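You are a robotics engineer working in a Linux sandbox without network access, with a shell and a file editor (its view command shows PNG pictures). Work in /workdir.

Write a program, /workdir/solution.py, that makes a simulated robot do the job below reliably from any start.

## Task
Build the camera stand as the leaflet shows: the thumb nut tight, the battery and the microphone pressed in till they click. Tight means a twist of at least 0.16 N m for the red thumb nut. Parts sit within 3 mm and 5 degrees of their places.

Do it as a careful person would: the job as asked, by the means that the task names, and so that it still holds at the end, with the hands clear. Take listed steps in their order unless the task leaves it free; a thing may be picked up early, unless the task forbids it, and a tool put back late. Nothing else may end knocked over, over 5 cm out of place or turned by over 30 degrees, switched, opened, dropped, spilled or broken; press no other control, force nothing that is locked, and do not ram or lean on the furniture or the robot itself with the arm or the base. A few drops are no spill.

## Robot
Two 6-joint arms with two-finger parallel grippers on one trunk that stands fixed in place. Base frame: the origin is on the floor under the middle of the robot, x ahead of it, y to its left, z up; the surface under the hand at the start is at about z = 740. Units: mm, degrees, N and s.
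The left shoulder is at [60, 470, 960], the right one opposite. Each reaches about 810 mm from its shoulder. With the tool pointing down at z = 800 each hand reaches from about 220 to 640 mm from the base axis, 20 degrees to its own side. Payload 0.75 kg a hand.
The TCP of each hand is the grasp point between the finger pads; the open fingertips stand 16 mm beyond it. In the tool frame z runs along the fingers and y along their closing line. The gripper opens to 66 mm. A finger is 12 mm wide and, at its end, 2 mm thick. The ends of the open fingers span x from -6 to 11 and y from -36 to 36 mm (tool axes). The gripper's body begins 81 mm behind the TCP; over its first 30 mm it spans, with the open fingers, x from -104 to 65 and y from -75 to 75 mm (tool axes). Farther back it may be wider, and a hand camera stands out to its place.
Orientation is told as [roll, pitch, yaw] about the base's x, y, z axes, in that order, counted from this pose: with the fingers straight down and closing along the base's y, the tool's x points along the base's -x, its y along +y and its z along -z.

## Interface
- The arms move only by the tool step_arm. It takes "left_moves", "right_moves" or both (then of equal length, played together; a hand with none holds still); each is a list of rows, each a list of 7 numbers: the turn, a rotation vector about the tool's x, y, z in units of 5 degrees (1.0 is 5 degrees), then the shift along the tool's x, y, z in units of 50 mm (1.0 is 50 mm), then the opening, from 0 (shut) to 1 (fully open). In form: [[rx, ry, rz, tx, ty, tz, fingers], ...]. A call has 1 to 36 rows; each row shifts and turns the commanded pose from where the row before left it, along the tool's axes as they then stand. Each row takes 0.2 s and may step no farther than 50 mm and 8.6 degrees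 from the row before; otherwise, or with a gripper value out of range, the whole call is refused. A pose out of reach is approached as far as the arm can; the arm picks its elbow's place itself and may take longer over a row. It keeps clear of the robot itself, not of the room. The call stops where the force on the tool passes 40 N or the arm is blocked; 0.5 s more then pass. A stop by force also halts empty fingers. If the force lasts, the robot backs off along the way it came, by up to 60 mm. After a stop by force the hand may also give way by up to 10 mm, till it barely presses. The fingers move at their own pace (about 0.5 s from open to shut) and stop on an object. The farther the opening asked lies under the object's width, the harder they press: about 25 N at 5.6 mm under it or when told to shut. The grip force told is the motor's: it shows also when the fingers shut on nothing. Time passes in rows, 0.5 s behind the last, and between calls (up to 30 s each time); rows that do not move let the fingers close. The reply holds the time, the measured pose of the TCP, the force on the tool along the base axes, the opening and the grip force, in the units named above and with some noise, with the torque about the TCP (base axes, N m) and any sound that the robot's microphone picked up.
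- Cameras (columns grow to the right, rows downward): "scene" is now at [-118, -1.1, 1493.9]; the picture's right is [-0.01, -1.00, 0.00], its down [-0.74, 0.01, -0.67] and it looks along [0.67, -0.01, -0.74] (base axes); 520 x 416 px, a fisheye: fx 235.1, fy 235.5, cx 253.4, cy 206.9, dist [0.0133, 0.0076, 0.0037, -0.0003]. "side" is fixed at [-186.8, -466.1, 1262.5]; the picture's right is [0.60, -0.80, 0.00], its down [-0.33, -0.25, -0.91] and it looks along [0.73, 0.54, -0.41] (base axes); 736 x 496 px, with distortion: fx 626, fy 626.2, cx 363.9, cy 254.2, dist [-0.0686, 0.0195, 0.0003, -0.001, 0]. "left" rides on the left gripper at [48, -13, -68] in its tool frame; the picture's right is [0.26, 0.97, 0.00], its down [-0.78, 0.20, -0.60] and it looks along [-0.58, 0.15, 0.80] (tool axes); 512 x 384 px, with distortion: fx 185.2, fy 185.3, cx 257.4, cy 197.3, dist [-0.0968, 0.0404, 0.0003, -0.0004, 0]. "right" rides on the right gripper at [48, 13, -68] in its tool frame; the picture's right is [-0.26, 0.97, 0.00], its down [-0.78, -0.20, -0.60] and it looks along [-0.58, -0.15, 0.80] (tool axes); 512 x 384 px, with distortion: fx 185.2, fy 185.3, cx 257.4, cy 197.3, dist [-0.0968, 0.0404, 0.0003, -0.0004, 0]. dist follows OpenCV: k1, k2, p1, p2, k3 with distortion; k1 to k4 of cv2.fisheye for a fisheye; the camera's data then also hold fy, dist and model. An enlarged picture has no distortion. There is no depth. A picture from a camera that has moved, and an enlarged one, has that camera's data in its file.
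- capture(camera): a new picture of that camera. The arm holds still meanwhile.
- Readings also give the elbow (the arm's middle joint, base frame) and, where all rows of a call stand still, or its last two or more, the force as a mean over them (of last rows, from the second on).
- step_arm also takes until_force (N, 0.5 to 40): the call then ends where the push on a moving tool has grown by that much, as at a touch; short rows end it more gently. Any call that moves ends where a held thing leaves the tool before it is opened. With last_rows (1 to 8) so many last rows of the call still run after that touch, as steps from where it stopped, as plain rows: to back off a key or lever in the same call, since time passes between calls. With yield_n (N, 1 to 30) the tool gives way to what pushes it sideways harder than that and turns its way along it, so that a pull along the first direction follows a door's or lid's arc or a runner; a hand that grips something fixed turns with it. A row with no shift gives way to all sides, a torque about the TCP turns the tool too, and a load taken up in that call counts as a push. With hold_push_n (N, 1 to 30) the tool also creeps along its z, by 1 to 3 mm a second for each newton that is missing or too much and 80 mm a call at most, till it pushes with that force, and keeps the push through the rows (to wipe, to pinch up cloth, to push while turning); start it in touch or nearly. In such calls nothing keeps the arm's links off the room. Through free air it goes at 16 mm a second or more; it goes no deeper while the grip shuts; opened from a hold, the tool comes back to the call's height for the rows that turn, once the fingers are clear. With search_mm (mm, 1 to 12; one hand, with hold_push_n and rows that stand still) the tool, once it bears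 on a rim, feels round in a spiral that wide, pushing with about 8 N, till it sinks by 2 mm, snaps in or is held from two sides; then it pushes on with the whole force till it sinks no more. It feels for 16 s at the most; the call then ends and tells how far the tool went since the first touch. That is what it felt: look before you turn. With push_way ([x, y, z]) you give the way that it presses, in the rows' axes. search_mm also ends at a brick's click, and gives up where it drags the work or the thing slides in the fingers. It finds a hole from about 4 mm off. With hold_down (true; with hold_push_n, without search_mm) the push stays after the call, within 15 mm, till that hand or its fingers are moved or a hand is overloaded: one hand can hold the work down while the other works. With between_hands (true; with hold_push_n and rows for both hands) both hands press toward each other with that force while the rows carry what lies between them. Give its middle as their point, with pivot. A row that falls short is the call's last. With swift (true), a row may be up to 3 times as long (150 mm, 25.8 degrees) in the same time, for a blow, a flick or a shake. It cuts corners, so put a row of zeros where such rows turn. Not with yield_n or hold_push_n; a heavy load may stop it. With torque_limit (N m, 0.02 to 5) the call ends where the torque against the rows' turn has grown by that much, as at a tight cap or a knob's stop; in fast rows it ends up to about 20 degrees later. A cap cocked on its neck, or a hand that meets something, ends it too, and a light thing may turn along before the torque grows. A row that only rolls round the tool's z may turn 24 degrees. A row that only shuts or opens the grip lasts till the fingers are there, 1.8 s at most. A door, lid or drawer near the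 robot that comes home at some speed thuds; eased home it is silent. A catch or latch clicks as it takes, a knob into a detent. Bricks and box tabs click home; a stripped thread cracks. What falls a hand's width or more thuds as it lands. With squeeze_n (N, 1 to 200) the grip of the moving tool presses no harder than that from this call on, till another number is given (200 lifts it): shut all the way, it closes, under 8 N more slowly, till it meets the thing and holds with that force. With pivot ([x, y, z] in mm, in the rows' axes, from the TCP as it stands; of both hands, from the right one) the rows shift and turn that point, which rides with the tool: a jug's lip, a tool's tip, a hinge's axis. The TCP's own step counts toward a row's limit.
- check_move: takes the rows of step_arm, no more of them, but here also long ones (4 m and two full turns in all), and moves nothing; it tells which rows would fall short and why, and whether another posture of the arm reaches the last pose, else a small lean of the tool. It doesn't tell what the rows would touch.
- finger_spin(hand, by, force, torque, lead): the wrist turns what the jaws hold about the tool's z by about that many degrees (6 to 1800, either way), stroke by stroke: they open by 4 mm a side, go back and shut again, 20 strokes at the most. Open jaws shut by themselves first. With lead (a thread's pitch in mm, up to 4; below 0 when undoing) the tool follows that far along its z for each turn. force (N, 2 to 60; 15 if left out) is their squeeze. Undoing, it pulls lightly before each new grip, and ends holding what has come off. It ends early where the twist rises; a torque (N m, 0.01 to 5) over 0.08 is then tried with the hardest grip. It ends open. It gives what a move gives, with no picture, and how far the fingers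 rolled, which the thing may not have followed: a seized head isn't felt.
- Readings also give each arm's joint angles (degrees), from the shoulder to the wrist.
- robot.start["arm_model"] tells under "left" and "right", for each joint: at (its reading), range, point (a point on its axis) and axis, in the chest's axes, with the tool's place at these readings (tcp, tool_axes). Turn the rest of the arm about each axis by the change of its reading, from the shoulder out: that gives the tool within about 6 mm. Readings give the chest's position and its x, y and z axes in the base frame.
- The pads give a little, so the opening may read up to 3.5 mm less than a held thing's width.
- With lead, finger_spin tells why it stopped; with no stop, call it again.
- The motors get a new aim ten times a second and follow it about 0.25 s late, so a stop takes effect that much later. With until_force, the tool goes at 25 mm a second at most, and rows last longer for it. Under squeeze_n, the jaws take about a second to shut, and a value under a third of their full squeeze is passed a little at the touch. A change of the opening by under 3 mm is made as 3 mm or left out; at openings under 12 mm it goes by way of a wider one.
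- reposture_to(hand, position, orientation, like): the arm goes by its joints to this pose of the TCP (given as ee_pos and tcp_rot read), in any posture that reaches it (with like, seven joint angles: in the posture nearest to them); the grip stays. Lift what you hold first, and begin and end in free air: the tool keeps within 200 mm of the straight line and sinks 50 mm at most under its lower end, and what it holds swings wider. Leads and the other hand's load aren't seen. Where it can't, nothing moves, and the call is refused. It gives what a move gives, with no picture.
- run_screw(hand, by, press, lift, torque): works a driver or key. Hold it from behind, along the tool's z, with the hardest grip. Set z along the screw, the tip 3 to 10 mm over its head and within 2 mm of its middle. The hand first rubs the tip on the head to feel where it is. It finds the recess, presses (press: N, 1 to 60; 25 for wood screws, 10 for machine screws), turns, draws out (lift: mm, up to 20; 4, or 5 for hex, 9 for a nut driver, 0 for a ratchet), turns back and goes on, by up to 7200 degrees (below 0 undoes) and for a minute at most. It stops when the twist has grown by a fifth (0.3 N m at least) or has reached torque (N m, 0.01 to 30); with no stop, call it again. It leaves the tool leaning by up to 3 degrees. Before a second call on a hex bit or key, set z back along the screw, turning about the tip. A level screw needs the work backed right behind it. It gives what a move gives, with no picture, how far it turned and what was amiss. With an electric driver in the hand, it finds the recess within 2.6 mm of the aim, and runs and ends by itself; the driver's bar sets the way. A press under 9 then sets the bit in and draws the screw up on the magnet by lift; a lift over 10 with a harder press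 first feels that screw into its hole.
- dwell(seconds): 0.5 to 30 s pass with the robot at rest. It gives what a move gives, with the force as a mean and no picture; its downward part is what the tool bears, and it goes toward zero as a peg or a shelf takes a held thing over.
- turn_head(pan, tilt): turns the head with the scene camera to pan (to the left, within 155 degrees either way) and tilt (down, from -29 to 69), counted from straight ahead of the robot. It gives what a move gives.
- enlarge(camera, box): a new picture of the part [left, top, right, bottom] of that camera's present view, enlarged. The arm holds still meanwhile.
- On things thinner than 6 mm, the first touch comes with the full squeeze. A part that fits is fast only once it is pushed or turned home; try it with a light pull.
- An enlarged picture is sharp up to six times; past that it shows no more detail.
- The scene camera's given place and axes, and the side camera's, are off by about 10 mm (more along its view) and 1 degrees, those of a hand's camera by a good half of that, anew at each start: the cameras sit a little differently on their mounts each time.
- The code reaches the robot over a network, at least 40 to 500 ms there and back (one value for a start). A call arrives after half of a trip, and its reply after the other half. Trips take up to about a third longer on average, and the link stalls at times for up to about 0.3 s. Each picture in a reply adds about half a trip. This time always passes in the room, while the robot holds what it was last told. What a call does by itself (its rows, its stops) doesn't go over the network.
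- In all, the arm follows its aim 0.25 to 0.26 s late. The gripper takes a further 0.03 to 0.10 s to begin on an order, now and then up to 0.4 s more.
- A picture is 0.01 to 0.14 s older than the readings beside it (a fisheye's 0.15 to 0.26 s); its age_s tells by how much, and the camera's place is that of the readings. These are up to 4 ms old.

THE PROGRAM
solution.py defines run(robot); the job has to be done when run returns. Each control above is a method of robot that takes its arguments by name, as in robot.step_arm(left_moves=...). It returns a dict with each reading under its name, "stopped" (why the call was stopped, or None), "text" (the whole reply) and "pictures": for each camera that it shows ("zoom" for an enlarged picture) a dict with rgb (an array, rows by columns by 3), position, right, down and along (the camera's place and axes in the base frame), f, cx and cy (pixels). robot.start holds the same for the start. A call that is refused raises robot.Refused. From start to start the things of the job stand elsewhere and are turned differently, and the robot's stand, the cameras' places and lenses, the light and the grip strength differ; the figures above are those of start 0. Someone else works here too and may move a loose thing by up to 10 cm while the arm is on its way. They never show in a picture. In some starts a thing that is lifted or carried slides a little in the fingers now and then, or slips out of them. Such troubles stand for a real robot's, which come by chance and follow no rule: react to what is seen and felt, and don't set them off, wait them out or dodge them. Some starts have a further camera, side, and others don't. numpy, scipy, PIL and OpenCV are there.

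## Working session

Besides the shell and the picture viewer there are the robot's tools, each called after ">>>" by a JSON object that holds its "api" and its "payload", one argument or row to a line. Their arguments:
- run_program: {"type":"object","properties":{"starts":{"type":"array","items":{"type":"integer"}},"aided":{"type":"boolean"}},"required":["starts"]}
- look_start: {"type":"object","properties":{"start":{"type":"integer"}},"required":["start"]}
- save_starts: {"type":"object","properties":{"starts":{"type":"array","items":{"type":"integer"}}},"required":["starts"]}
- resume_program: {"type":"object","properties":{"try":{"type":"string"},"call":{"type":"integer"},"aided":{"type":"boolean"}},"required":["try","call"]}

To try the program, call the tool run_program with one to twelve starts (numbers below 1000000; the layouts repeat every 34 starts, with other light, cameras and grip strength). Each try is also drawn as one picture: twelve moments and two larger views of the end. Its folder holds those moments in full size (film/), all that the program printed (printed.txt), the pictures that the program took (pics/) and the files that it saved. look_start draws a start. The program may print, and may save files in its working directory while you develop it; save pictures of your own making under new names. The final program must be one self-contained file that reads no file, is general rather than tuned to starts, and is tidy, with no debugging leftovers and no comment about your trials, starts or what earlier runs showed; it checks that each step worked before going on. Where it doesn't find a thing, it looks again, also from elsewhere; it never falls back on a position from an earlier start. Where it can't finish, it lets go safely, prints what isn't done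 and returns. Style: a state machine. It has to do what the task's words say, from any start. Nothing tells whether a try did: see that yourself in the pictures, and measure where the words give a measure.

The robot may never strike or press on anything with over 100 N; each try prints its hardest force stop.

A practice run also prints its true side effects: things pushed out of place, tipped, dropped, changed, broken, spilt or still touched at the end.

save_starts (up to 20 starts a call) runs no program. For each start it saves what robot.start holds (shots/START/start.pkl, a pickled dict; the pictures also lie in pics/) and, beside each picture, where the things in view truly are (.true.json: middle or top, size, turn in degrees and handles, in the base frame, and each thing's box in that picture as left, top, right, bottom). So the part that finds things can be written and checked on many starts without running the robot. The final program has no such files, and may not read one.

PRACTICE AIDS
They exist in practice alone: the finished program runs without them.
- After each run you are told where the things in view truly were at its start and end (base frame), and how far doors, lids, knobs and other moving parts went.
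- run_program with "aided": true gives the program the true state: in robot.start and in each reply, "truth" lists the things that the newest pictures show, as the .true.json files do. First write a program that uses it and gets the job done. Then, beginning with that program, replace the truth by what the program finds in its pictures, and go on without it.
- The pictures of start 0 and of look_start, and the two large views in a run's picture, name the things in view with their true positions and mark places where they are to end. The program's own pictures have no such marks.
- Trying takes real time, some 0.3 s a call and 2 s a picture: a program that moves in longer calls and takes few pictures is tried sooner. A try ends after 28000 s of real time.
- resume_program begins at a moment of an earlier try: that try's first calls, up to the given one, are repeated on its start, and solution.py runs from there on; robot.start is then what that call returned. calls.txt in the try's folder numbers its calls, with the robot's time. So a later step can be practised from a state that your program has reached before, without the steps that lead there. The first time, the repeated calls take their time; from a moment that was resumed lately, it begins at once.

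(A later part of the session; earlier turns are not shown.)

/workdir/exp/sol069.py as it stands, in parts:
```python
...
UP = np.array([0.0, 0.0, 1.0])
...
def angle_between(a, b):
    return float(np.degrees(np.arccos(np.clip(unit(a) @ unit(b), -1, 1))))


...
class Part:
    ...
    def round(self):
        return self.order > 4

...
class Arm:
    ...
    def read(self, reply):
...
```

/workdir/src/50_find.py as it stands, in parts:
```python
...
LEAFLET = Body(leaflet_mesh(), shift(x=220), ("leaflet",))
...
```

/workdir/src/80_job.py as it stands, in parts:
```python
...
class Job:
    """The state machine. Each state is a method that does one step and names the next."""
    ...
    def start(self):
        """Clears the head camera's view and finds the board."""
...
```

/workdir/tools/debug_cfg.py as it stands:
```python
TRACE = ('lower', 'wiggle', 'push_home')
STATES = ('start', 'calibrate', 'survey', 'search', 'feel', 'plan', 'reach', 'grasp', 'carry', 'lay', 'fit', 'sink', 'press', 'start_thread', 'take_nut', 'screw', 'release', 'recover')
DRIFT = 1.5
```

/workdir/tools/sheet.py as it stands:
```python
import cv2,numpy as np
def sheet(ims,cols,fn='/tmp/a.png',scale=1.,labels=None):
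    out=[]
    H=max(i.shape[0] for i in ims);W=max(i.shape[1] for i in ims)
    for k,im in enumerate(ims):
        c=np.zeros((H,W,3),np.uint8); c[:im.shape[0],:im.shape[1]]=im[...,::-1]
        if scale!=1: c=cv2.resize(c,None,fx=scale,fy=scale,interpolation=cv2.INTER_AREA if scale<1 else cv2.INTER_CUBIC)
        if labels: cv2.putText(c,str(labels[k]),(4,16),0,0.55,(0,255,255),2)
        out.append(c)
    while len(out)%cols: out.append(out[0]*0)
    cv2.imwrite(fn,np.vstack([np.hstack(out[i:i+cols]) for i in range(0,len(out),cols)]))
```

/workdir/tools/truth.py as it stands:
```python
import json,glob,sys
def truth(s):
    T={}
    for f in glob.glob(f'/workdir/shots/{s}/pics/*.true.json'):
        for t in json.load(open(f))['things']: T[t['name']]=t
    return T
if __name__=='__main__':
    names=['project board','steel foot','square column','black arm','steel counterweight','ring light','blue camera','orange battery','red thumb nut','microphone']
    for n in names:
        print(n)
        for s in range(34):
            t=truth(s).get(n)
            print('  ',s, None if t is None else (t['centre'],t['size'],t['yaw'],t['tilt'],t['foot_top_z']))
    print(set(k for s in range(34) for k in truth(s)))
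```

```bash
cd /workdir && cat > tools/replay.py <<'X'
exec(open('/workdir/tools/dev.py').read())
class Fake:
    class Refused(Exception): pass
    def __init__(s,st,pics=()):
        s.start={'pictures':st['lens']}; s.pics=list(pics)
        for n in ('left','right'): s.start.update({n+'_tcp_rot':[0,0,0],n+'_ee_pos':[300,0,1000],n+'_width':66,n+'_force':[0,0,0],n+'_torque':[0,0,0]})
    def enlarge(s,camera,box):
        f=s.pics.pop(0); p=json.load(open(f[:-4]+'.json')); p['rgb']=cv2.imread(f)[...,::-1].copy(); return {'pictures':{'zoom':p}}
def load(f,pics=()):
    st=pickle.load(open(f,'rb')); j=Job(Fake(st,pics)); j.rig.base,j.rig.scene,j.part=st['base'],st['scene'],j.kit[st['part']]
    for n,v in st['kit'].items(): j.kit[n].pose,j.kit[n].seated,j.kit[n].threaded=v
    j.covered=st['covered']; LEAFLET.pose=st['leaflet']
    for a,d,c in zip(j.arms,st['arms'],st['cal']): a.__dict__.update(d); a.calibration.base,a.calibration.errors,a.calibration.doubt=c
    return j
def ps(T): return None if T is None else '%s t%.1f axis %s'%(T[:3,3].round(1),angle_between(T[:3,2],UP),T[:3,2].round(2))
X
ls runs/069_start4035/pics/*.png | sed 's/.*\///' | sed -n 20,36p | tr '\n' ' '; cat runs/069_start4035/pics/009_zoom.json | head -c 600; echo; ls runs/070_start4035/pics/*.png | sed 's/.*\///' | sed -n 20,36p | tr '\n' ' '
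```

```text
036_zoom.png 039_zoom.png 040_zoom.png 044_zoom.png 045_zoom.png 046_zoom.png 047_zoom.png 049_zoom.png 051_zoom.png 057_zoom.png 058_zoom.png 063_zoom.png 064_zoom.png 073_zoom.png 074_zoom.png 075_zoom.png 079_zoom.png {"position": [-114.9, 0.2, 1498.5], "right": [0.0023, -1.0, 0.0], "down": [-0.7057, -0.0017, -0.7085], "along": [0.7085, 0.0017, -0.7057], "f": 262.4, "cx": 244.6, "cy": 257.3, "age_s": 0.229}
037_zoom.png 040_zoom.png 041_zoom.png 045_zoom.png 046_zoom.png 047_zoom.png 048_zoom.png 050_zoom.png 052_zoom.png 058_zoom.png 059_zoom.png 063_zoom.png 064_zoom.png 078_zoom.png 079_zoom.png 097_zoom.png 098_zoom.png 
```

```bash
cd /workdir && ls && ls src tools && cat build.sh && wc -l src/*.py && cat tools/replay.py
```

```text
build.sh
exp
pics
runs
shots
solution.py
src
start0
tools
src:
00_head.py
10_geom.py
20_mesh.py
30_parts.py
40_vision.py
50_find.py
60_arm.py
70_plan.py
75_feel.py
80_job.py

tools:
ba.py
debug.py
debug_cfg.py
dev.py
ed.py
gm.py
gm2.py
lg.sh
pics.py
pm.py
replay.py
sheet.py
show.py
st.py
truth.py
#!/bin/bash
# usage: build.sh -> final;   build.sh dev [STOP_AT] [MAX_TRIES] [state.pkl to resume from] [extra.py] -> with the development wrapper
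cd /workdir
cat src/*.py > solution.py
if [ "$1" = dev ]; then
cat $5 /dev/null >> solution.py
cat >> solution.py <<X
STOP_AT = "$2"; MAX_TRIES = ${3:-99}; RESUME = "$( [ -n "$4" ] && base64 -w0 $4)"
$(cat tools/debug_cfg.py)
X
cat tools/debug.py >> solution.py
fi
python3 -c "exec(open('solution.py').read())" && rm -f log.txt && wc -l solution.py
    16 src/00_head.py
   119 src/10_geom.py
   123 src/20_mesh.py
   205 src/30_parts.py
   351 src/40_vision.py
   210 src/50_find.py
   377 src/60_arm.py
   393 src/70_plan.py
   101 src/75_feel.py
   686 src/80_job.py
  2581 total
exec(open('/workdir/tools/dev.py').read())
class Fake:
    class Refused(Exception): pass
    def __init__(s,st,pics=()):
        s.start={'pictures':st['lens']}; s.pics=list(pics)
        for n in ('left','right'): s.start.update({n+'_tcp_rot':[0,0,0],n+'_ee_pos':[300,0,1000],n+'_width':66,n+'_force':[0,0,0],n+'_torque':[0,0,0]})
    def enlarge(s,camera,box):
        f=s.pics.pop(0); p=json.load(open(f[:-4]+'.json')); p['rgb']=cv2.imread(f)[...,::-1].copy(); return {'pictures':{'zoom':p}}
def load(f,pics=()):
    st=pickle.load(open(f,'rb')); j=Job(Fake(st,pics)); j.rig.base,j.rig.scene,j.part=st['base'],st['scene'],j.kit[st['part']]
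    for n,v in st['kit'].items(): j.kit[n].pose,j.kit[n].seated,j.kit[n].threaded=v
    j.covered=st['covered']; LEAFLET.pose=st['leaflet']
    for a,d,c in zip(j.arms,st['arms'],st['cal']): a.__dict__.update(d); a.calibration.base,a.calibration.errors,a.calibration.doubt=c
    return j
def ps(T): return None if T is None else '%s t%.1f axis %s'%(T[:3,3].round(1),angle_between(T[:3,2],UP),T[:3,2].round(2))
```

```bash
cd /workdir && cat src/70_plan.py
```

```text
# ---------------------------------------------------------------- the gripper, and what is in its way

FINGERTIP = 16.0
# The rail, the motor, the bracket and the camera: x, y and z ranges in the tool's frame.
HOUSING = np.array([[-26, 30, -75, 75, -105, -78], [-34, 22, -22, 22, -160, -105], [-106, -34, -23, 23, -142, -100],
                    [28, 68, -26, 26, -92, -60]], float)
# Room that is kept round the fingertips, the fingers, the housing and the arm's links: as a rule, where it is tight,
# and as a last resort, when a fingertip may touch the table.
ROOM, SNUG, GRAZING = (2.0, 6.0, 13.0, 48.0), (1.0, 3.0, 6.0, 42.0), (-2.5, 3.0, 6.0, 42.0)
PLAYS = 6.0, 9.0, 13.0, 20.0
# How far a way may lead in toward the shoulder, and up, near its ends.
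DETOURS = np.array([(0, 50), (0, 110), (0, 200), (70, 40), (70, 130), (150, 80), (150, 200)], float)
# The front edge of the robot's platform, with some room: x and z in the base frame.
PLATFORM = 198.0, 846.0
CELL, CORNER, CELLS = 2.0, np.array([-320.0, -700.0]), np.array([380, 700])


def finger_section(z, width):
    """The corners of a finger's cross-section at height z of the tool's frame."""
    back = FINGERTIP - max(z, -45)
    x0, x1, y0, y1 = -1.4 - 0.36 * back, 8.5 + 0.31 * back, 0.07 * back, 1.6 + 0.38 * back
    return rect((x1 - x0) / 2, (y1 - y0) / 2, z, (x0 + x1) / 2, (width + y0 + y1) / 2)


def fingers_mesh(width):
    mesh = Mesh()
    for side in (1, -1):
        mesh.loft(BLACK, *[(finger_section(z, width) * [1, side, 1])[::side] for z in (-80, -45, -15, FINGERTIP)])
    return mesh


def fingertips_mesh(width):
    """The exact outline of the fingers' ends, by which a hand camera finds its place on the tool."""
    mesh = Mesh()
    root = np.array([[16.1, 16.5, -20], [-15, 14, -20], [-13.5, 3.26, -20], [18.3, 2.1, -20]])
    for side in (1, -1):
        sections = root + [0, width / 2, 0], finger_section(FINGERTIP, width)
        mesh.loft(BLACK, *[(section * [1, side, 1])[::side] for section in sections])
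    keep = mesh.ends[:, :, 2].max(1) > 0
    mesh.ends, mesh.sides, mesh.sharp = mesh.ends[keep], mesh.sides[keep], np.zeros(keep.sum(), bool)
    return mesh


def gripper_mesh(width):
    mesh = fingers_mesh(width).lathe(BLACK, (40, -260), (40, -160), n=8)
    for box in HOUSING:
        mesh.box(BLACK, *box)
    return mesh


@functools.lru_cache(None)
def gripper_points(width):
    """Points on the gripper, each with the number of the room that it needs."""
    points, rooms = [], []
    for z in (16, 11, 6, 0, -7, -15, -25, -35, -45, -62):
        section = finger_section(z, width)
        section = np.r_[section, (section[[0, 2]] + section[[1, 3]]) / 2]
        points += [section, section * [1, -1, 1]]
        rooms += [0 if z > -30 else 1] * 12
    for box in HOUSING:
        ticks = [np.linspace(a, b, int((b - a) / 26) + 2) for a, b in box.reshape(3, 2)]
        grid = np.array(list(itertools.product(ticks[0], ticks[1], box[4:])))
        points.append(grid)
        rooms += [2] * len(grid)
    points.append(np.array([[0, 0, -165], [0, 0, -200.0]]))
    return np.concatenate(points), np.array(rooms + [3, 3])


def fouls(points, width):
    """Whether any of these points of the tool's frame is in the way of jaws that close to this width."""
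    x, y, z = points.T
    back = FINGERTIP - z
    hit = (back > -2) & (x > -2.5 - 0.36 * back) & (x < 9.5 + 0.31 * back) \
        & (np.abs(y) > width / 2 + 2 + 0.07 * back) & (np.abs(y) < width / 2 + 14 + 0.38 * back)
    for box in HOUSING:
        hit |= np.all((points > box[::2] - 12) & (points < box[1::2] + 12), 1)
    return hit.any()


class Relief:
    """The heights of all that stands on the table, widened by each of the rooms."""

    def __init__(self, things, room=ROOM):
        grid = CORNER + CELL * np.moveaxis(np.indices(CELLS), 0, -1)
        behind, along = np.moveaxis((grid - LEAFLET.pose[:2, 3]) @ LEAFLET.pose[:2, :2], -1, 0)
        leaflet = np.clip((behind + 8) / np.tan(np.radians(LEAFLET_LEAN)), 0, 280) * (np.abs(along) < 218)
        top = np.maximum(ground(grid), leaflet).astype(np.float32)
        for part, pose in things.items():
            points = apply(pose, np.r_[part.skin, part.corners])
            np.maximum.at(top, self.cells(points), points[:, 2])
        discs = [cv2.getStructuringElement(cv2.MORPH_ELLIPSE, (2 * int(max(r, 0) / CELL) + 1,) * 2) for r in room]
        self.tops = np.array([cv2.dilate(top, disc) + 0.7 * r for disc, r in zip(discs, room)], np.float32)
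        self.top = cv2.dilate(top, np.ones((3, 3), np.uint8))

    @staticmethod
    def cells(points):
        ij = np.clip((points[..., :2] - CORNER) / CELL + 0.5, 0, CELLS - 1).astype(int)
        return ij[..., 0], ij[..., 1]

    def clearance(self, poses, points, rooms):
        """For each pose, by how much these points clear what is under them."""
        poses = poses.astype(np.float32)
        placed = points.astype(np.float32) @ np.swapaxes(poses[:, :3, :3], 1, 2) + poses[:, None, :3, 3]
        return (placed[..., 2] - self.tops[(rooms,) + self.cells(placed)]).min(1)

    def play(self, tools, width):
        """For each pose of the tool, how much wider than width its jaws can come and go; 0 if it has no room."""
        plays = np.zeros(len(tools))
        live = np.flatnonzero(self.clearance(tools, *gripper_points(round(width))) > 0)
        for play in PLAYS:
            points = gripper_points(round(min(width + play, FULL_OPENING)))
            for back in (0, 15, 40):
                live = live[self.clearance(tools[live] @ shift(z=-back), *points) > 0]
            plays[live] = min(play, FULL_OPENING - width)
        return plays

    def arm_clearance(self, arm, q, width, load=None):
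        """The clearance of an arm at these joint positions, with the points of what it holds."""
        elbow, wrist, _ = arm.linkage.links(q)
        poses = arm.calibration.pose(q)
        points, rooms = gripper_points(round(width))
        if load is not None:
            points, rooms = np.r_[points, load], np.r_[rooms, np.ones(len(load), int)]
        forearm = wrist[:, None] + np.linspace(0, 1, 7)[:, None] * (elbow - wrist)[:, None]
        forearm = apply(arm.calibration.base, forearm)
        in_base = inv(arm.calibration.base) @ poses
        ahead, above = (in_base[:, k, :3] @ points.T + in_base[:, k, 3:] - edge for k, edge in zip((0, 2), PLATFORM))
        return np.min([self.clearance(poses, points, rooms),
                       (forearm[..., 2] - self.tops[(3,) + self.cells(forearm)] - 15).min(1),
                       np.maximum(ahead, above + np.clip(ahead, -60, 0)).min(1)], 0)

    def route(self, arm, goal, width, load=None):
        """A path of joint positions to the goal that keeps clear of everything."""
        def detours(q):
            T = arm.linkage.forward(q)
            inward = unit((arm.linkage.shoulder - T[:3, 3]) * [1, 1, 0])
            moved = frame(p=DETOURS @ np.array([inward, UP])) @ T
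            return [q, *np.clip(arm.linkage.inverse(moved), JOINT_RANGE[0] - 5, JOINT_RANGE[1] + 2)]

        wanted = min(30, self.arm_clearance(arm, np.array([arm.q, goal]), width, load).min() - 2)
        best = (-np.inf, None, None)
        for vias in itertools.product(detours(arm.q), detours(goal)):
            corners = [arm.q, *vias, goal]
            path = np.concatenate([np.linspace(a, b, int(np.abs(b - a).max() / 1.5) + 2)[1:]
                                   for a, b in zip(corners, corners[1:])])
            from_ends = np.minimum(np.abs(path - arm.q).max(1), np.abs(path - goal).max(1))
            clearance = self.arm_clearance(arm, path, width, load)
            short = np.minimum(wanted + 2.5 * from_ends, 40) - clearance
            score = -max(short.max(), 0) - 0.05 * len(path)
            if score > best[0]:
                best = (score, path, clearance.min())
        if best[2] < min(wanted, 0) - 3:
            raise Setback(f"no free way for the {arm.name} arm")
        return best[1]


# ---------------------------------------------------------------- choosing grasps

BACK_OFF, LINE_UP = 65.0, 25.0
SHALLOW = 4.5
REGRASP_COST = 4.0
# Between strokes the jaws open well beyond the corners of the hub under the nut.
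STROKE_STEP, STROKE_OPENING = 5, 56


def discomfort(q):
    """Grows as the joints near their limits or a singular posture; infinite beyond them."""
    margin = np.minimum(q - JOINT_RANGE[0], JOINT_RANGE[1] - q) / [10, 12, 25, 60, 25, 25]
    return np.where(margin.min(-1) < 0, np.inf, np.sum(np.maximum(1 - margin, 0) ** 2, -1))


class Grasps:
    """Ways to hold a part: poses[k, i] is the tool's pose in the part's frame, for its twin i."""

    def __init__(self, poses, widths, costs):
        self.poses, self.widths, self.costs = np.array(poses), np.array(widths), np.array(costs)

    @classmethod
    def of(cls, part):
        poses, widths, costs = [], [], []
        skin = np.r_[part.skin, part.corners]
        for (rank, (point, axis, width)), shy in itertools.product(enumerate(part.pinches), (0.0, SHALLOW)):
            for y, angle in itertools.product((axis, -axis), np.arange(0, 360, 5.0)):
                z = exp_rot(angle * y) @ np.cross(y, np.eye(3)[int(abs(y[0]) > 0.5)])
                G = frame(np.c_[np.cross(y, z), y, z], point) @ shift(*-PINCH - shy * UP)
                known = poses and np.abs(np.array(poses) - G).max((2, 3)).min() < 1e-3
                if not known and not fouls(apply(inv(G), skin), width):
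                    poses.append(part.twins @ G)
                    widths.append(width)
                    costs.append(0.3 * rank + (not 10 < width < 50) + 0.4 * shy)
        return cls(poses, widths, costs)

    def like(self, grasp):
        """Which of these grasps resemble that one."""
        return np.sum(self.poses[..., :3, :3] * grasp[:3, :3], (2, 3)).max(1) > 1 + 2 * np.cos(np.radians(20))

    def rate(self, arm, pose, relief, rise, play, steepest):
        """The cost of each grasp on the part at a pose, where the jaws should have this play; and its best twin."""
        tools = (pose @ self.poses).reshape(-1, 4, 4)
        kinds = np.repeat(np.arange(len(self.poses)), self.poses.shape[1])
        tilt = np.degrees(np.arccos(np.clip(-tools[:, 2, 2], -1, 1)))
        cost = np.where(tilt < steepest, (tilt / 45) ** 2 + 0.3 * (tools[:, 2, 0] > 0.1), np.inf)
        for moved in (lambda T: T, lambda T: shift(z=rise) @ T, lambda T: T @ shift(z=-BACK_OFF)):
            live = np.flatnonzero(np.isfinite(cost))
            cost[live] += discomfort(arm.calibration.joints(moved(tools[live]), exact=False)) / 2
        for width in np.unique(self.widths):
            live = np.flatnonzero(np.isfinite(cost) & (self.widths[kinds] == width))
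            plays = relief.play(tools[live], width)
            cost[live] += np.where(plays > 0, 1.2 * np.maximum(1 - plays / play, 0), np.inf)
            live = live[plays > 0]
            clear = np.minimum(*(relief.arm_clearance(arm, arm.joints(tools[live] @ shift(z=-back)), width)
                                 for back in (0, BACK_OFF)))
            cost[live] += np.where(clear < 0, np.inf, 0.5 * np.exp(-np.abs(clear) / 2))
        cost = cost.reshape(self.poses.shape[:2])
        return cost.min(1) + self.costs / 2, cost.argmin(1)


class Move:
    """One pick and place: the arm, its grasp and the jaws' width on the part, and where the part goes."""

    def __init__(self, part, arm, grasp, width, target, final, room, cost=0.0):
        self.part, self.arm, self.grasp, self.width = part, arm, grasp, width
        self.target, self.final, self.room, self.cost = target, final, room, cost
        self.origin, self.failures, self.looks, self.torques, self.tight_steps = None, 0, 0, [], 0


def free_spots(part, arms, relief):
    """A few roomy places on the mat, within easy reach of one arm or of both."""
    def distance(taken):
        return CELL * cv2.distanceTransform(1 - taken.astype(np.uint8), cv2.DIST_L2, 5)[relief.cells(spots)]

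    spots = np.array(list(itertools.product(np.arange(-120.0, 121, 10), np.arange(-360.0, 361, 10))))
    room, elbow_room = distance(relief.top != MAT), distance(relief.top > FOOT + 1)
    merit = np.minimum(elbow_room, 70) + np.minimum(room, part.sprawl + 15) - 1e4 * (room < 0.75 * part.sprawl + 6)
    far = np.array([np.linalg.norm(spots - arm.shoulder[:2], axis=1) for arm in arms])
    chosen = []
    for strain, count in ((np.abs(far[0] - 430), 2), (np.abs(far[1] - 430), 2), (far.max(0) - 560, 3)):
        score = merit - 0.4 * np.maximum(strain, 0)
        for _ in range(count):
            if score.max() > -5e3:
                chosen.append(spots[np.argmax(score)])
                score[np.linalg.norm(spots - chosen[-1], axis=1) < 45] = -np.inf
    return chosen


def resting_places(part, spots):
    return [part.lying(up, yaw, *spot) for spot in spots for up in part.ups[:part.steady] for yaw in part.yaws(up, 30)]


def without(things, part):
    return {other: pose for other, pose in things.items() if other is not part}


class Planner:
    """Chooses the picks and places. It is given things: the poses of the parts, by part."""

    def __init__(self, parts, arms):
        self.parts, self.arms = parts, arms
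        self.grasps = {part: Grasps.of(part) for part in parts}
        self.penalties = {part: np.zeros((2, len(self.grasps[part].poses))) for part in parts}

    def blame(self, move):
        """Makes a grasp that has failed, and those like it, dearer."""
        self.penalties[move.part][self.arms.index(move.arm)] += 0.7 * self.grasps[move.part].like(move.grasp)

    def rate(self, part, pose, relief, rise=40, play=20, steepest=60):
        """The costs and the best twins, by arm and grasp."""
        return np.array([self.grasps[part].rate(arm, pose, relief, rise, play, steepest) for arm in self.arms])

    def when_due(self, part, things):
        """The other things as they will be at a part's turn."""
        return {**without(things, part), **{other: other.place() for other in self.parts[:self.parts.index(part)]}}

    def way(self, part, things, room=ROOM, aside=None):
        """The first move of a part's cheapest way to its seat, by way of the mat if need be.

        With aside, a list of spots, the part goes to one of them, to be taken from there at its turn."""
        relief, later = Relief(without(things, part), room), Relief(self.when_due(part, things), max(room, SNUG))
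        start, start_twins = self.rate(part, things[part], relief, part.rise, steepest=75).swapaxes(0, 1)
        start = start + self.penalties[part] + 3 * (room != ROOM)
        places, rated = [part.place()], [self.rate(part, part.place(), later, part.travel + 25, 9, 100)]
        if np.isfinite(start.min()) and (aside or (start + rated[0][:, 0]).min() > start.min() + REGRASP_COST):
            places += resting_places(part, aside or free_spots(part, self.arms, relief))
            rated += [self.rate(part, pose, later) for pose in places[1:]]
        costs = np.array(rated)[:, :, 0]
        to_go = np.r_[0, np.full(len(places) - 1, np.inf)]
        for _ in range(3):
            to_go[1:] = (costs[1:] + (costs + to_go[:, None, None]).min(0)).min((1, 2)) + REGRASP_COST
        if aside is not None:
            to_go[0], rated = np.inf, rated[:1] + [self.rate(part, pose, relief) for pose in places[1:]]
        total = start + np.array(rated)[:, :, 0] + to_go[:, None, None]
        place, hand, kind = np.unravel_index(np.argmin(total), total.shape)
        grasps = self.grasps[part]
        grasp, there = grasps.poses[kind, [int(start_twins[hand, kind]), int(rated[place][hand, 1, kind])]]
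        return Move(part, self.arms[hand], grasp, grasps.widths[kind], places[place] @ there @ inv(grasp),
                    bool(place == 0), room, total.min())

    def rescue(self, part, things):
        """The move that brings a part into the open, if the stand is going to make it hard to take."""
        for room in (ROOM, SNUG):
            now, later = (self.rate(part, things[part], Relief(others, room), part.rise, steepest=75)[:, 0].min()
                          for others in (without(things, part), self.when_due(part, things)))
            if later < min(now + REGRASP_COST / 3, np.inf) or self.penalties[part].max() > 2:
                break
            move = self.way(part, things, room, aside=free_spots(part, self.arms, Relief(things)))
            if move.cost < later + REGRASP_COST + 3:
                return move
        return None

    def clearing(self, blocker, due, things):
        """The move that takes a part out of the way of the one that is due."""
        gain = self.way(due, without(things, blocker)).cost
        spots = [spot for spot in free_spots(blocker, self.arms, Relief(things)) if gain < 2 * REGRASP_COST
                 and self.way(due, {**things, blocker: blocker.lying(UP, 0, *spot)}).cost < gain + 1]
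        move = self.way(blocker, things, aside=spots)
        move.cost += gain - 2
        return move

    def next_move(self, due, things):
        """The best move toward fitting the part that is due, or None."""
        waiting = [part for part in things if self.parts.index(part) > self.parts.index(due)]
        for part in waiting:
            if move := self.rescue(part, things):
                return move
        moves = [self.way(due, things)]
        if moves[0].cost > 2 * REGRASP_COST:
            moves.append(self.way(due, things, SNUG))
            moves += [self.clearing(part, due, things) for part in waiting
                      if min(np.linalg.norm(part.middle() - spot) for spot in (due.middle(), due.place()[:3, 3])) < 200]
        move = min(moves, key=lambda move: move.cost)
        if not np.isfinite(move.cost):
            move = self.way(due, things, GRAZING)
        return move if np.isfinite(move.cost) else None

    def laying(self, move, grasp, things):
        """The easiest way to put a held part down on the mat, or else back where it came from."""
        part, arm, laying = move.part, move.arm, copy.copy(move)
        laying.grasp, laying.target, laying.final = grasp, move.origin, False
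        grasps = Grasps([part.twins @ grasp], [move.width], [0])
        for room in (move.room, GRAZING):
            relief = Relief(things, room)
            rated = [(grasps.rate(arm, place, relief, 40, 20, 85), place)
                     for place in resting_places(part, free_spots(part, [arm, arm], relief))]
            options = [(-cost[0], place @ part.twins[twin[0]]) for (cost, twin), place in rated if cost[0] < np.inf]
            if options:
                laying.target, laying.room = best_of(options)[1], room
                break
        return laying

    def strokes(self, nut, things):
        """The arm and the grasp that turn the nut farthest in one stroke."""
        relief, grasps, options = Relief(without(things, nut)), self.grasps[nut], []
        for (hand, arm), (kind, grasp) in itertools.product(enumerate(self.arms), enumerate(grasps.poses[:, 0])):
            tilt = angle_between(grasp[:3, 2], -UP)
            if tilt < 65 and not grasps.costs[kind]:
                span, begin = longest_stroke(arm, nut.pose, grasp, relief)
                cost = (tilt / 90) ** 2 + 0.3 * self.penalties[nut][hand, kind] - np.log(span + 1)
                options += [Move(nut, arm, grasp, grasps.widths[kind], begin, True, ROOM, cost)] * int(span >= 20)
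        if not options:
            raise Setback(f"no hand can turn the {nut.name}")
        return min(options, key=lambda move: move.cost)


def lookout(arm, spot, side, relief):
    """Joint positions from which a hand's camera looks at a spot from the board's middle, or from so far aside."""
    heading = np.degrees(np.arctan2(spot[1], spot[0] + 60)) + side
    poses = np.array([frame(rot_z(heading + aside) @ rot_y(180 - slant), spot) @ shift(z=-distance) @ frame(rot_z(roll))
                      @ frame(rot_x(-12)) @ inv(arm.camera) for aside, slant, distance, roll in itertools.product(
                          (0, -20, 20), (55, 45, 30), (230, 280), np.arange(0, 360, 20))])
    q = arm.joints(poses)
    cost = discomfort(q) + np.arange(len(q)) // 18 * 0.15 + 2 * (1 + poses[:, 2, 2])
    cost[relief.arm_clearance(arm, q, FULL_OPENING) < 25] = np.inf
    return q[np.argmin(cost)] if np.isfinite(cost.min()) else None


def can_turn(arm, tools, relief):
    """Which of a row of tool poses round the nut the arm can pass through, with its jaws open."""
    q = arm.calibration.joints(tools, exact=False)
    free = (relief.clearance(tools, *gripper_points(STROKE_OPENING + 2)) > 0) & (discomfort(q) < 1.2) & (q[:, 2] > 42)
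    free[1:] &= np.abs(np.diff(q, axis=0)).max(1) < 3 * STROKE_STEP
    return free


def longest_stroke(arm, nut, grasp, relief):
    """How far, at the most, this grasp can turn the nut clockwise; and the nut's pose where that stroke begins."""
    poses = nut @ frame(rot_z(np.arange(720, 0, -STROKE_STEP)))
    edges = np.flatnonzero(np.diff(np.r_[0, can_turn(arm, poses @ grasp, relief), 0])).reshape(-1, 2)
    if not len(edges):
        return 0.0, nut
    first, last = edges[np.argmax(edges[:, 1] - edges[:, 0])]
    return STROKE_STEP * (last - first - 1), poses[first]
```

```bash
cd /workdir && sed -n 1,330p src/80_job.py
```

```text
# ---------------------------------------------------------------- the job

PARKED = np.array([-45.0, -26, 115, 0, 88, 0])
TRIES, SETBACKS = 16, 80
EASIEST_FIRST = "column", "ring light", "arm", "camera", "battery", "thumb nut", "microphone", "counterweight"
HOVER = 3.5
# The nut: its pitch, the length of its thread and the last stretch of it (degrees).
PITCH, THREAD, CAREFUL_FROM = 1.25, 2160.0, 90.0
# It is tight once the twist (N m) has been this high in so many steps.
TIGHT, TIGHT_STEPS = 0.2, 3
# Where, beside the measured seat, a part is tried again when it does not go in.
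HOPS = [(0, 0)] * 3 + [r * rot_z(a)[:2, 0] for r, n in ((1.4, 4), (2.6, 7)) for a in np.arange(n) * 360 / n]
# Places that a hand looks at when the head camera does not find a part, and the sides (degrees) that it looks from.
LOOKOUTS = [(40, -450), (40, 450), (130, 330), (130, -330), (130, 120), (130, -120), (-130, -400), (-130, 400),
            (-150, -130), (-150, 130), (-20, -250), (-20, 250)]
SIDES = 0, 50, -50


def way_out(pose):
    """The direction in which a part leaves a pose: along its own z where it stands, else straight up."""
    return pose[:3, 2] if pose[2, 2] > 0.99 else UP


class Job:
    """The state machine. Each state is a method that does one step and names the next."""

    def __init__(self, robot):
        self.rig = Rig(robot)
        self.arms = self.rig.arms
        self.kit = make_kit()
        self.parts = list(self.kit.values())
        self.planner = Planner(self.parts, self.arms)
        self.barred = {part: [] for part in self.parts}
        self.tries, self.searches, self.touches = (dict.fromkeys(self.parts, 0) for _ in range(3))
        self.foot, self.battery = self.parts[:2]
        self.foot.pose, self.foot.seated = self.foot.seat, True
        self.part = self.move = self.grip = None
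        self.covered = np.zeros(0, complex)
        self.setbacks, self.to_turn = 0, THREAD

    def run(self):
        state = self.start
        while state:
            try:
                state = state()
            except (Setback, ValueError, cv2.error) as setback:
                print(f"Setback: {setback}.")
                self.setbacks += 1
                state = self.recover if self.setbacks < SETBACKS + 5 else None
        for part in self.parts:
            if not part.seated:
                print(f"Not done: the {part.name} is not fitted.")

    # ------------------------------------------------------------ what is where

    def things(self, *but):
        """The poses of the parts that have been found, by part."""
        return {part: part.pose for part in self.parts if part.pose is not None and part not in but}

    def relief(self, *but):
        return Relief(self.things(*but), self.move.room if self.move else ROOM)

    def bodies(self, *but):
        """The board and the parts; in a fit, those of the stand move with what carries them."""
        return {None: BOARD, **{part: Body(part.mesh, pose, part.chain() if part.seated else (), part.seated)
                                for part, pose in self.things(*but).items()}}

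    def stand_play(self, centre):
        return {part: carried(part.play, part.pose, centre) for part in self.parts if part.seated}

    def hand_views(self, arm, points):
        """The whole picture of a hand's camera and one of these points enlarged, without the fingers."""
        views = [self.rig.hand_view(arm), self.rig.hand_view(arm, apply(inv(arm.pose), points))]
        for view in views:
            view.cover(fingers_mesh(arm.width), np.eye(4), view.f / 70)
            view.pose = arm.pose @ view.pose
        return views

    def views_at_stand(self, arm, pose):
        """What the hand's camera and the head's show of the part at a pose, and of what it goes on."""
        focus = np.r_[apply(pose, self.part.corners), cube(pose[:3, 3] - 10 * UP, 22)]
        scene = self.rig.scene_view(np.r_[focus, cube(pose[:3, 3], 45)])
        scene.cover(gripper_mesh(arm.width), arm.pose, scene.f / 300)
        return self.hand_views(arm, focus) + [scene]

    def locate(self, arm, views, bodies, centre, priors=None, searched=()):
        """Fits the bodies to the views, and corrects the arm's calibration by what is fixed among them."""
        H, doubt = arm.calibration.forecast(arm.q, centre)
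        priors = {"hand": doubt, "scene": spread(0.5, 0.1), **self.stand_play(centre), **(priors or {})}
        fit = Fit(views, list(bodies.values()), priors, centre).solve("hand", *searched)
        if fit.matched(BOARD)[0] > 0.3 or fit.matched()[0] > 0.4:
            arm.calibration.learn(H, doubt, *fit.found("hand"))
        return fit

    def look_at_held(self):
        """Measures how the part sits in the jaws; gives the pose that it is to take."""
        arm, part, final = self.move.arm, self.part, self.move.final
        pose = arm.pose @ self.grip
        views = self.views_at_stand(arm, pose) if final else self.hand_views(arm, apply(pose, part.corners))
        slid = twist_between(inv(self.move.grasp), self.grip, PINCH) * [1, 0, 1, 0, 1, 0]
        guess, best = twist(slid, PINCH) @ inv(self.move.grasp), (0.0, None, None)
        for mm, degrees in ((2.5, 4), (7, 15)):
            bodies = self.bodies(part)
            held = bodies[part] = Body(part.mesh, arm.pose @ guess, ("hand", "grip"))
            doubt = spread((mm, 0.8, mm), (part.sway, degrees, 0.8))
            priors = {"grip": carried(doubt, arm.pose @ shift(*PINCH), pose[:3, 3])}
            fit = self.locate(arm, views, bodies, pose[:3, 3], priors, ("grip",) + part.chain()[1:-1] * final)
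            if fit.matched(held)[0] > best[0]:
                target = bodies[part.base].pose @ part.seat if final else self.move.target
                best = fit.matched(held)[0], inv(arm.pose) @ held.pose, target
            if best[0] > 0.5:
                break
        if best[0] < 0.25:
            if final:
                raise Setback(f"the {part.name} is not seen in the jaws")
            return self.move.target
        self.grip = best[1]
        if part is self.battery and final and print_on(arm.pose @ self.grip, views, []) + part.ink[0] < -INK / 3:
            part.ink[0] = -INK
            raise Setback("the battery's label is not up")
        return part.nearest_twin(best[2], self.move.target)

    def look_closely(self, arm, doubt):
        """Measures the part with a hand's camera; tells whether it is seen about there, and whether it is hidden."""
        part, bodies = self.part, self.bodies(self.part)
        views = self.hand_views(arm, cube(part.middle(), min(part.radius, 70) + 10))
        self.locate(arm, views, bodies, part.middle())
        others = scenery(bodies)
        views = [view.looking_for(part, others) for view in views]
        score, pose = weigh(part, part.pose, views, others, doubt)
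        hidden = colour_match(part, part.pose, views, others)[1] < 0.6
        enough = 2 * FAINT if hidden else FAINT
        flat = laid_flat(part, pose if score > enough else part.pose, views[0].pose[:3, 3])
        if flat is not None:
            H, hand = arm.calibration.forecast(arm.q, part.middle(flat))
            body = Body(part.mesh, flat, ("part",))
            priors = {"hand": hand, "part": spread((3, 3, 0.3), (0.4, 0.4, 5))}
            fit = Fit(views, [body] + others, priors, part.middle(flat)).solve("part")
            flat_score = weigh(part, body.pose, views, others, spread(0.1, 0.1))[0]
            if flat_score > max(enough, 0.85 * score):
                arm.calibration.learn(H, hand, *fit.found("hand"))
                score, pose = flat_score, body.pose
        if score > enough:
            part.pose = part.nearest_twin(pose, part.pose)
            if part is self.battery:
                read_label(part, views, others)
        return score > enough, hidden

    def look_at_seat(self, arm, enough=FAINT):
        """Measures the part where it was let go on the stand; gives its pose relative to its seat."""
        part, bodies = self.part, self.bodies()
        views = self.views_at_stand(arm, part.pose)
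        self.locate(arm, views, bodies, part.pose[:3, 3], searched=part.chain()[1:-1])
        seat = part.nearest_twin(bodies[part.base].pose @ part.seat, part.pose)
        del bodies[part]
        guesses = seat, part.pose, seat @ shift(z=(inv(seat) @ part.pose)[2, 3])
        score, pose = best_of(weigh(part, pose, views, scenery(bodies), spread(1.5, 1.5)) for pose in guesses)
        if score < enough:
            raise Setback(f"the {part.name} is not seen in its place")
        part.pose = part.nearest_twin(pose, part.pose)
        return inv(seat) @ part.nearest_twin(pose, seat)

    def track(self, part, views):
        """Checks by the head camera's views that a part is where it was, and else looks for it all over."""
        others, fitted = scenery(self.bodies(part)), part.seated or part.threaded
        views = [view.looking_for(part, others) for view in views]
        enough = np.clip(0.3 + 0.05 * (len(self.barred[part]) - self.searches[part]), POSSIBLE, LIKELY)
        if part.pose is not None:
            score = weigh(part, part.pose, views, others, spread(2, 3))[0]
            if score > (POSSIBLE if fitted else LIKELY) or colour_match(part, part.pose, views, others)[1] < 0.5:
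                return
            enough = max(score + 0.15, 0.35)
        better, pose = find(part, views, others, self.barred[part])
        if POSSIBLE < better < SURE:
            close = self.rig.scene_view(cube(part.middle(pose), part.radius + 30)).looking_for(part, others)
            better, pose = best_of([(0.9 * better, pose), find(part, [close], others, self.barred[part])])
        if fitted:
            if better < SURE or np.linalg.norm(part.middle(pose) - part.middle()) < 8:
                return
            print(f"The {part.name} has come off.")
        elif better < enough:
            return
        part.found_at(pose)

    def look_out(self, spot, side):
        """Takes a hand to where it sees a spot on the table from one side; gives its views, if it can get there."""
        arm, relief, centre = self.arms[0 if spot[1] > 0 else 1], self.relief(), np.r_[spot, 15.0]
        q = lookout(arm, centre, side, relief)
        if q is None:
            return []
        self.make_way_for(arm)
        arm.opening = FULL_OPENING
        self.travel(arm, q, relief)
        views, bodies = self.hand_views(arm, cube(centre, (90, 90, 15))), self.bodies(self.part)
        self.locate(arm, views, bodies, centre)
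        return [views[1].looking_for(self.part, scenery(bodies))]

    def may_feel(self):
        return self.part.can_be_felt and len(self.covered) > 0 and self.touches[self.part] < 2 * TOUCHES

    # ------------------------------------------------------------ ways of moving

    def travel(self, arm, goal, relief):
        """Takes an arm, with what it holds, to these joint positions."""
        load = None if self.grip is None else apply(self.grip, np.r_[self.part.dabs, self.part.corners[::3]])
        arm.regain_aim()
        arm.follow(relief.route(arm, goal, arm.width, load))

    def park(self, arm):
        if not arm.parked:
            self.travel(arm, PARKED, self.relief())
            arm.lose_aim()
            arm.parked = True

    def make_way_for(self, arm):
        self.park(self.arms[1 - self.arms.index(arm)])

    def holding(self):
        width = self.move.width
        return self.grip is not None and max(width - 5, EMPTY) < self.move.arm.width < width + 2.5

    def clicked_home(self):
        return self.part.fastening == "click" and self.rig.clicked

    def check_hold(self):
        if not self.holding():
            raise Setback(f"the jaws do not hold the {self.part.name}")

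    def opening(self, tool):
        """How wide the jaws can be round the part, at this pose of the tool."""
        play = self.relief(self.part).play(tool[None], self.move.width)[0]
        return min(self.move.width + max(play, PLAYS[0]), FULL_OPENING)

    def let_go(self, arm):
        """Opens the jaws and draws them back."""
        arm.ease()
        arm.grip(max(arm.width + 4, self.opening(arm.pose)))
        self.grip = None
        arm.line(arm.short_of(arm.pose, arm.pose @ shift(z=-BACK_OFF)))

    def lift(self):
        """Lifts the held part clear of where it is; one that is fast gets no more than a light pull."""
        arm, start = self.move.arm, self.move.arm.pose
        self.check_hold()
        arm.line(shift(z=20 if self.part.fastening else 35) @ start)
        if arm.pose[2, 3] < start[2, 3] + 4:
            self.let_go(arm)
            raise Setback(f"the {self.part.name} is stuck")
        arm.line(arm.short_of(arm.pose, shift(z=self.part.rise) @ start))
        self.check_hold()

    def height(self, target):
        """How far the held part is above a pose."""
        return (self.move.arm.pose @ self.grip - target)[:3, 3] @ way_out(target)

    def tool_for(self, target, height):
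        return shift(*height * way_out(target)) @ target @ inv(self.grip)

    def bring(self, target, height, slack=1.0):
        """Brings the held part to a height above a pose."""
        self.move.arm.move(self.tool_for(target, height), self.grip[:3, 3], slack)

    def lower(self, target, touch):
        """Lowers the held part toward a pose till it is held up; gives its height."""
        return self.move.arm.lower(self.tool_for(target, 0), self.grip[:3, 3], touch, way_out(target))

    def set_down(self):
        """Lowers the held part onto whatever is under it."""
        arm, relief = self.move.arm, self.relief()
        drop = relief.arm_clearance(arm, arm.q[None], arm.width, apply(self.grip, self.part.dabs))[0]
        arm.line(shift(z=-max(drop, 0)) @ arm.pose)
        self.lower(shift(z=-40) @ arm.pose @ self.grip, np.inf)

    def wiggle(self, target, force):
        """Rubs and twists the held part a little with the wrist, while pressing on it."""
        arm, tip = self.move.arm, self.grip[:3, 3]
        down, lead = arm.downward(tip)
        aim = arm.at_ease(arm.q) + 2 * down + lead + arm.strain(-force * UP, tip)
        aim += arm.steer(arm.error(self.tool_for(target, self.height(target)), tip), tip)
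        rubs = [arm.steer([1.5 * np.cos(a), 1.5 * np.sin(a), 0, 0, 0, 2.5 * np.sin(a / 2)], tip)
                for a in np.arange(1, 13) * np.pi / 3]
        arm.command([aim + rub for rub in rubs] + [aim] * 2)
        return self.height(target)

    def push_home(self, target):
        """Presses ever harder on the held part, and eases off again; tells whether it has clicked."""
        arm, tip = self.move.arm, self.grip[:3, 3]
        down, lead = arm.downward(tip)
        aim = arm.at_ease(arm.q) + 3 * down + lead
        for force in range(4, 42, 3):
            arm.command([aim + arm.strain(-force * UP, tip)] * 3)
            if self.rig.clicked or np.linalg.norm(arm.force) > 35 or self.height(target) < -13:
                break
        arm.command([arm.rest] * 2)
        arm.command([aim - lead] * 2)
        arm.ease()
        return self.rig.clicked

    def stroke(self, grasp, push, most=340):
        """Turns the nut clockwise as far as the arm can; gives the joints' path, and whether the nut is tight.

        The twist is the torque's rise, in the last few readings, over that at the same point of earlier strokes."""
        arm, part, begin = self.move.arm, self.part, self.part.pose

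        def turned_by(angle):
            return begin @ frame(rot_z(-angle), np.multiply.outer(-angle / 360 * PITCH, UP))

        angles = np.arange(0.0, most, STROKE_STEP)
        free = can_turn(arm, turned_by(angles) @ grasp, self.relief(part))
        angles = angles[:3 + np.argmin(np.r_[free[3:], False])]
        path = arm.joints(turned_by(angles) @ grasp)
        lead = np.clip(np.gradient(path, axis=0) / 0.15, -1, 1) * arm.drag(path)
        aims = arm.at_ease(path) + lead + arm.strain(-push * UP, PINCH, path)
        earlier, angle, rises = np.array(self.move.torques).reshape(-1, 2), 0.0, np.zeros(4)
        while angle < angles[-1] and self.move.tight_steps < TIGHT_STEPS:
            step = min(2.5 if self.to_turn < CAREFUL_FROM or rises[-1] > 0.15 else 30.0, angles[-1] - angle)
            ticks = angle + step * np.minimum(np.arange(1, step / STROKE_STEP + 2) * STROKE_STEP / step, 1)
            arm.command(np.array([np.interp(ticks, angles, joint) for joint in aims.T]).T)
            angle, self.to_turn = angle + step, self.to_turn - step
            part.pose = turned_by(angle)
            alike = earlier[np.abs(earlier[:, 0] - angle) < 31]
            usual = np.average(alike[:, 1], weights=32 - np.abs(alike[:, 0] - angle)) if len(alike) else 0.06
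            rises = np.r_[rises[1:], arm.upright_torque - usual]
            self.move.tight_steps += int(rises.mean() >= TIGHT)
            if rises[-1] < 0.1:
                self.move.torques.append((angle, arm.upright_torque))
        return path, self.move.tight_steps >= TIGHT_STEPS

    # ------------------------------------------------------------ states: getting to know the table
```

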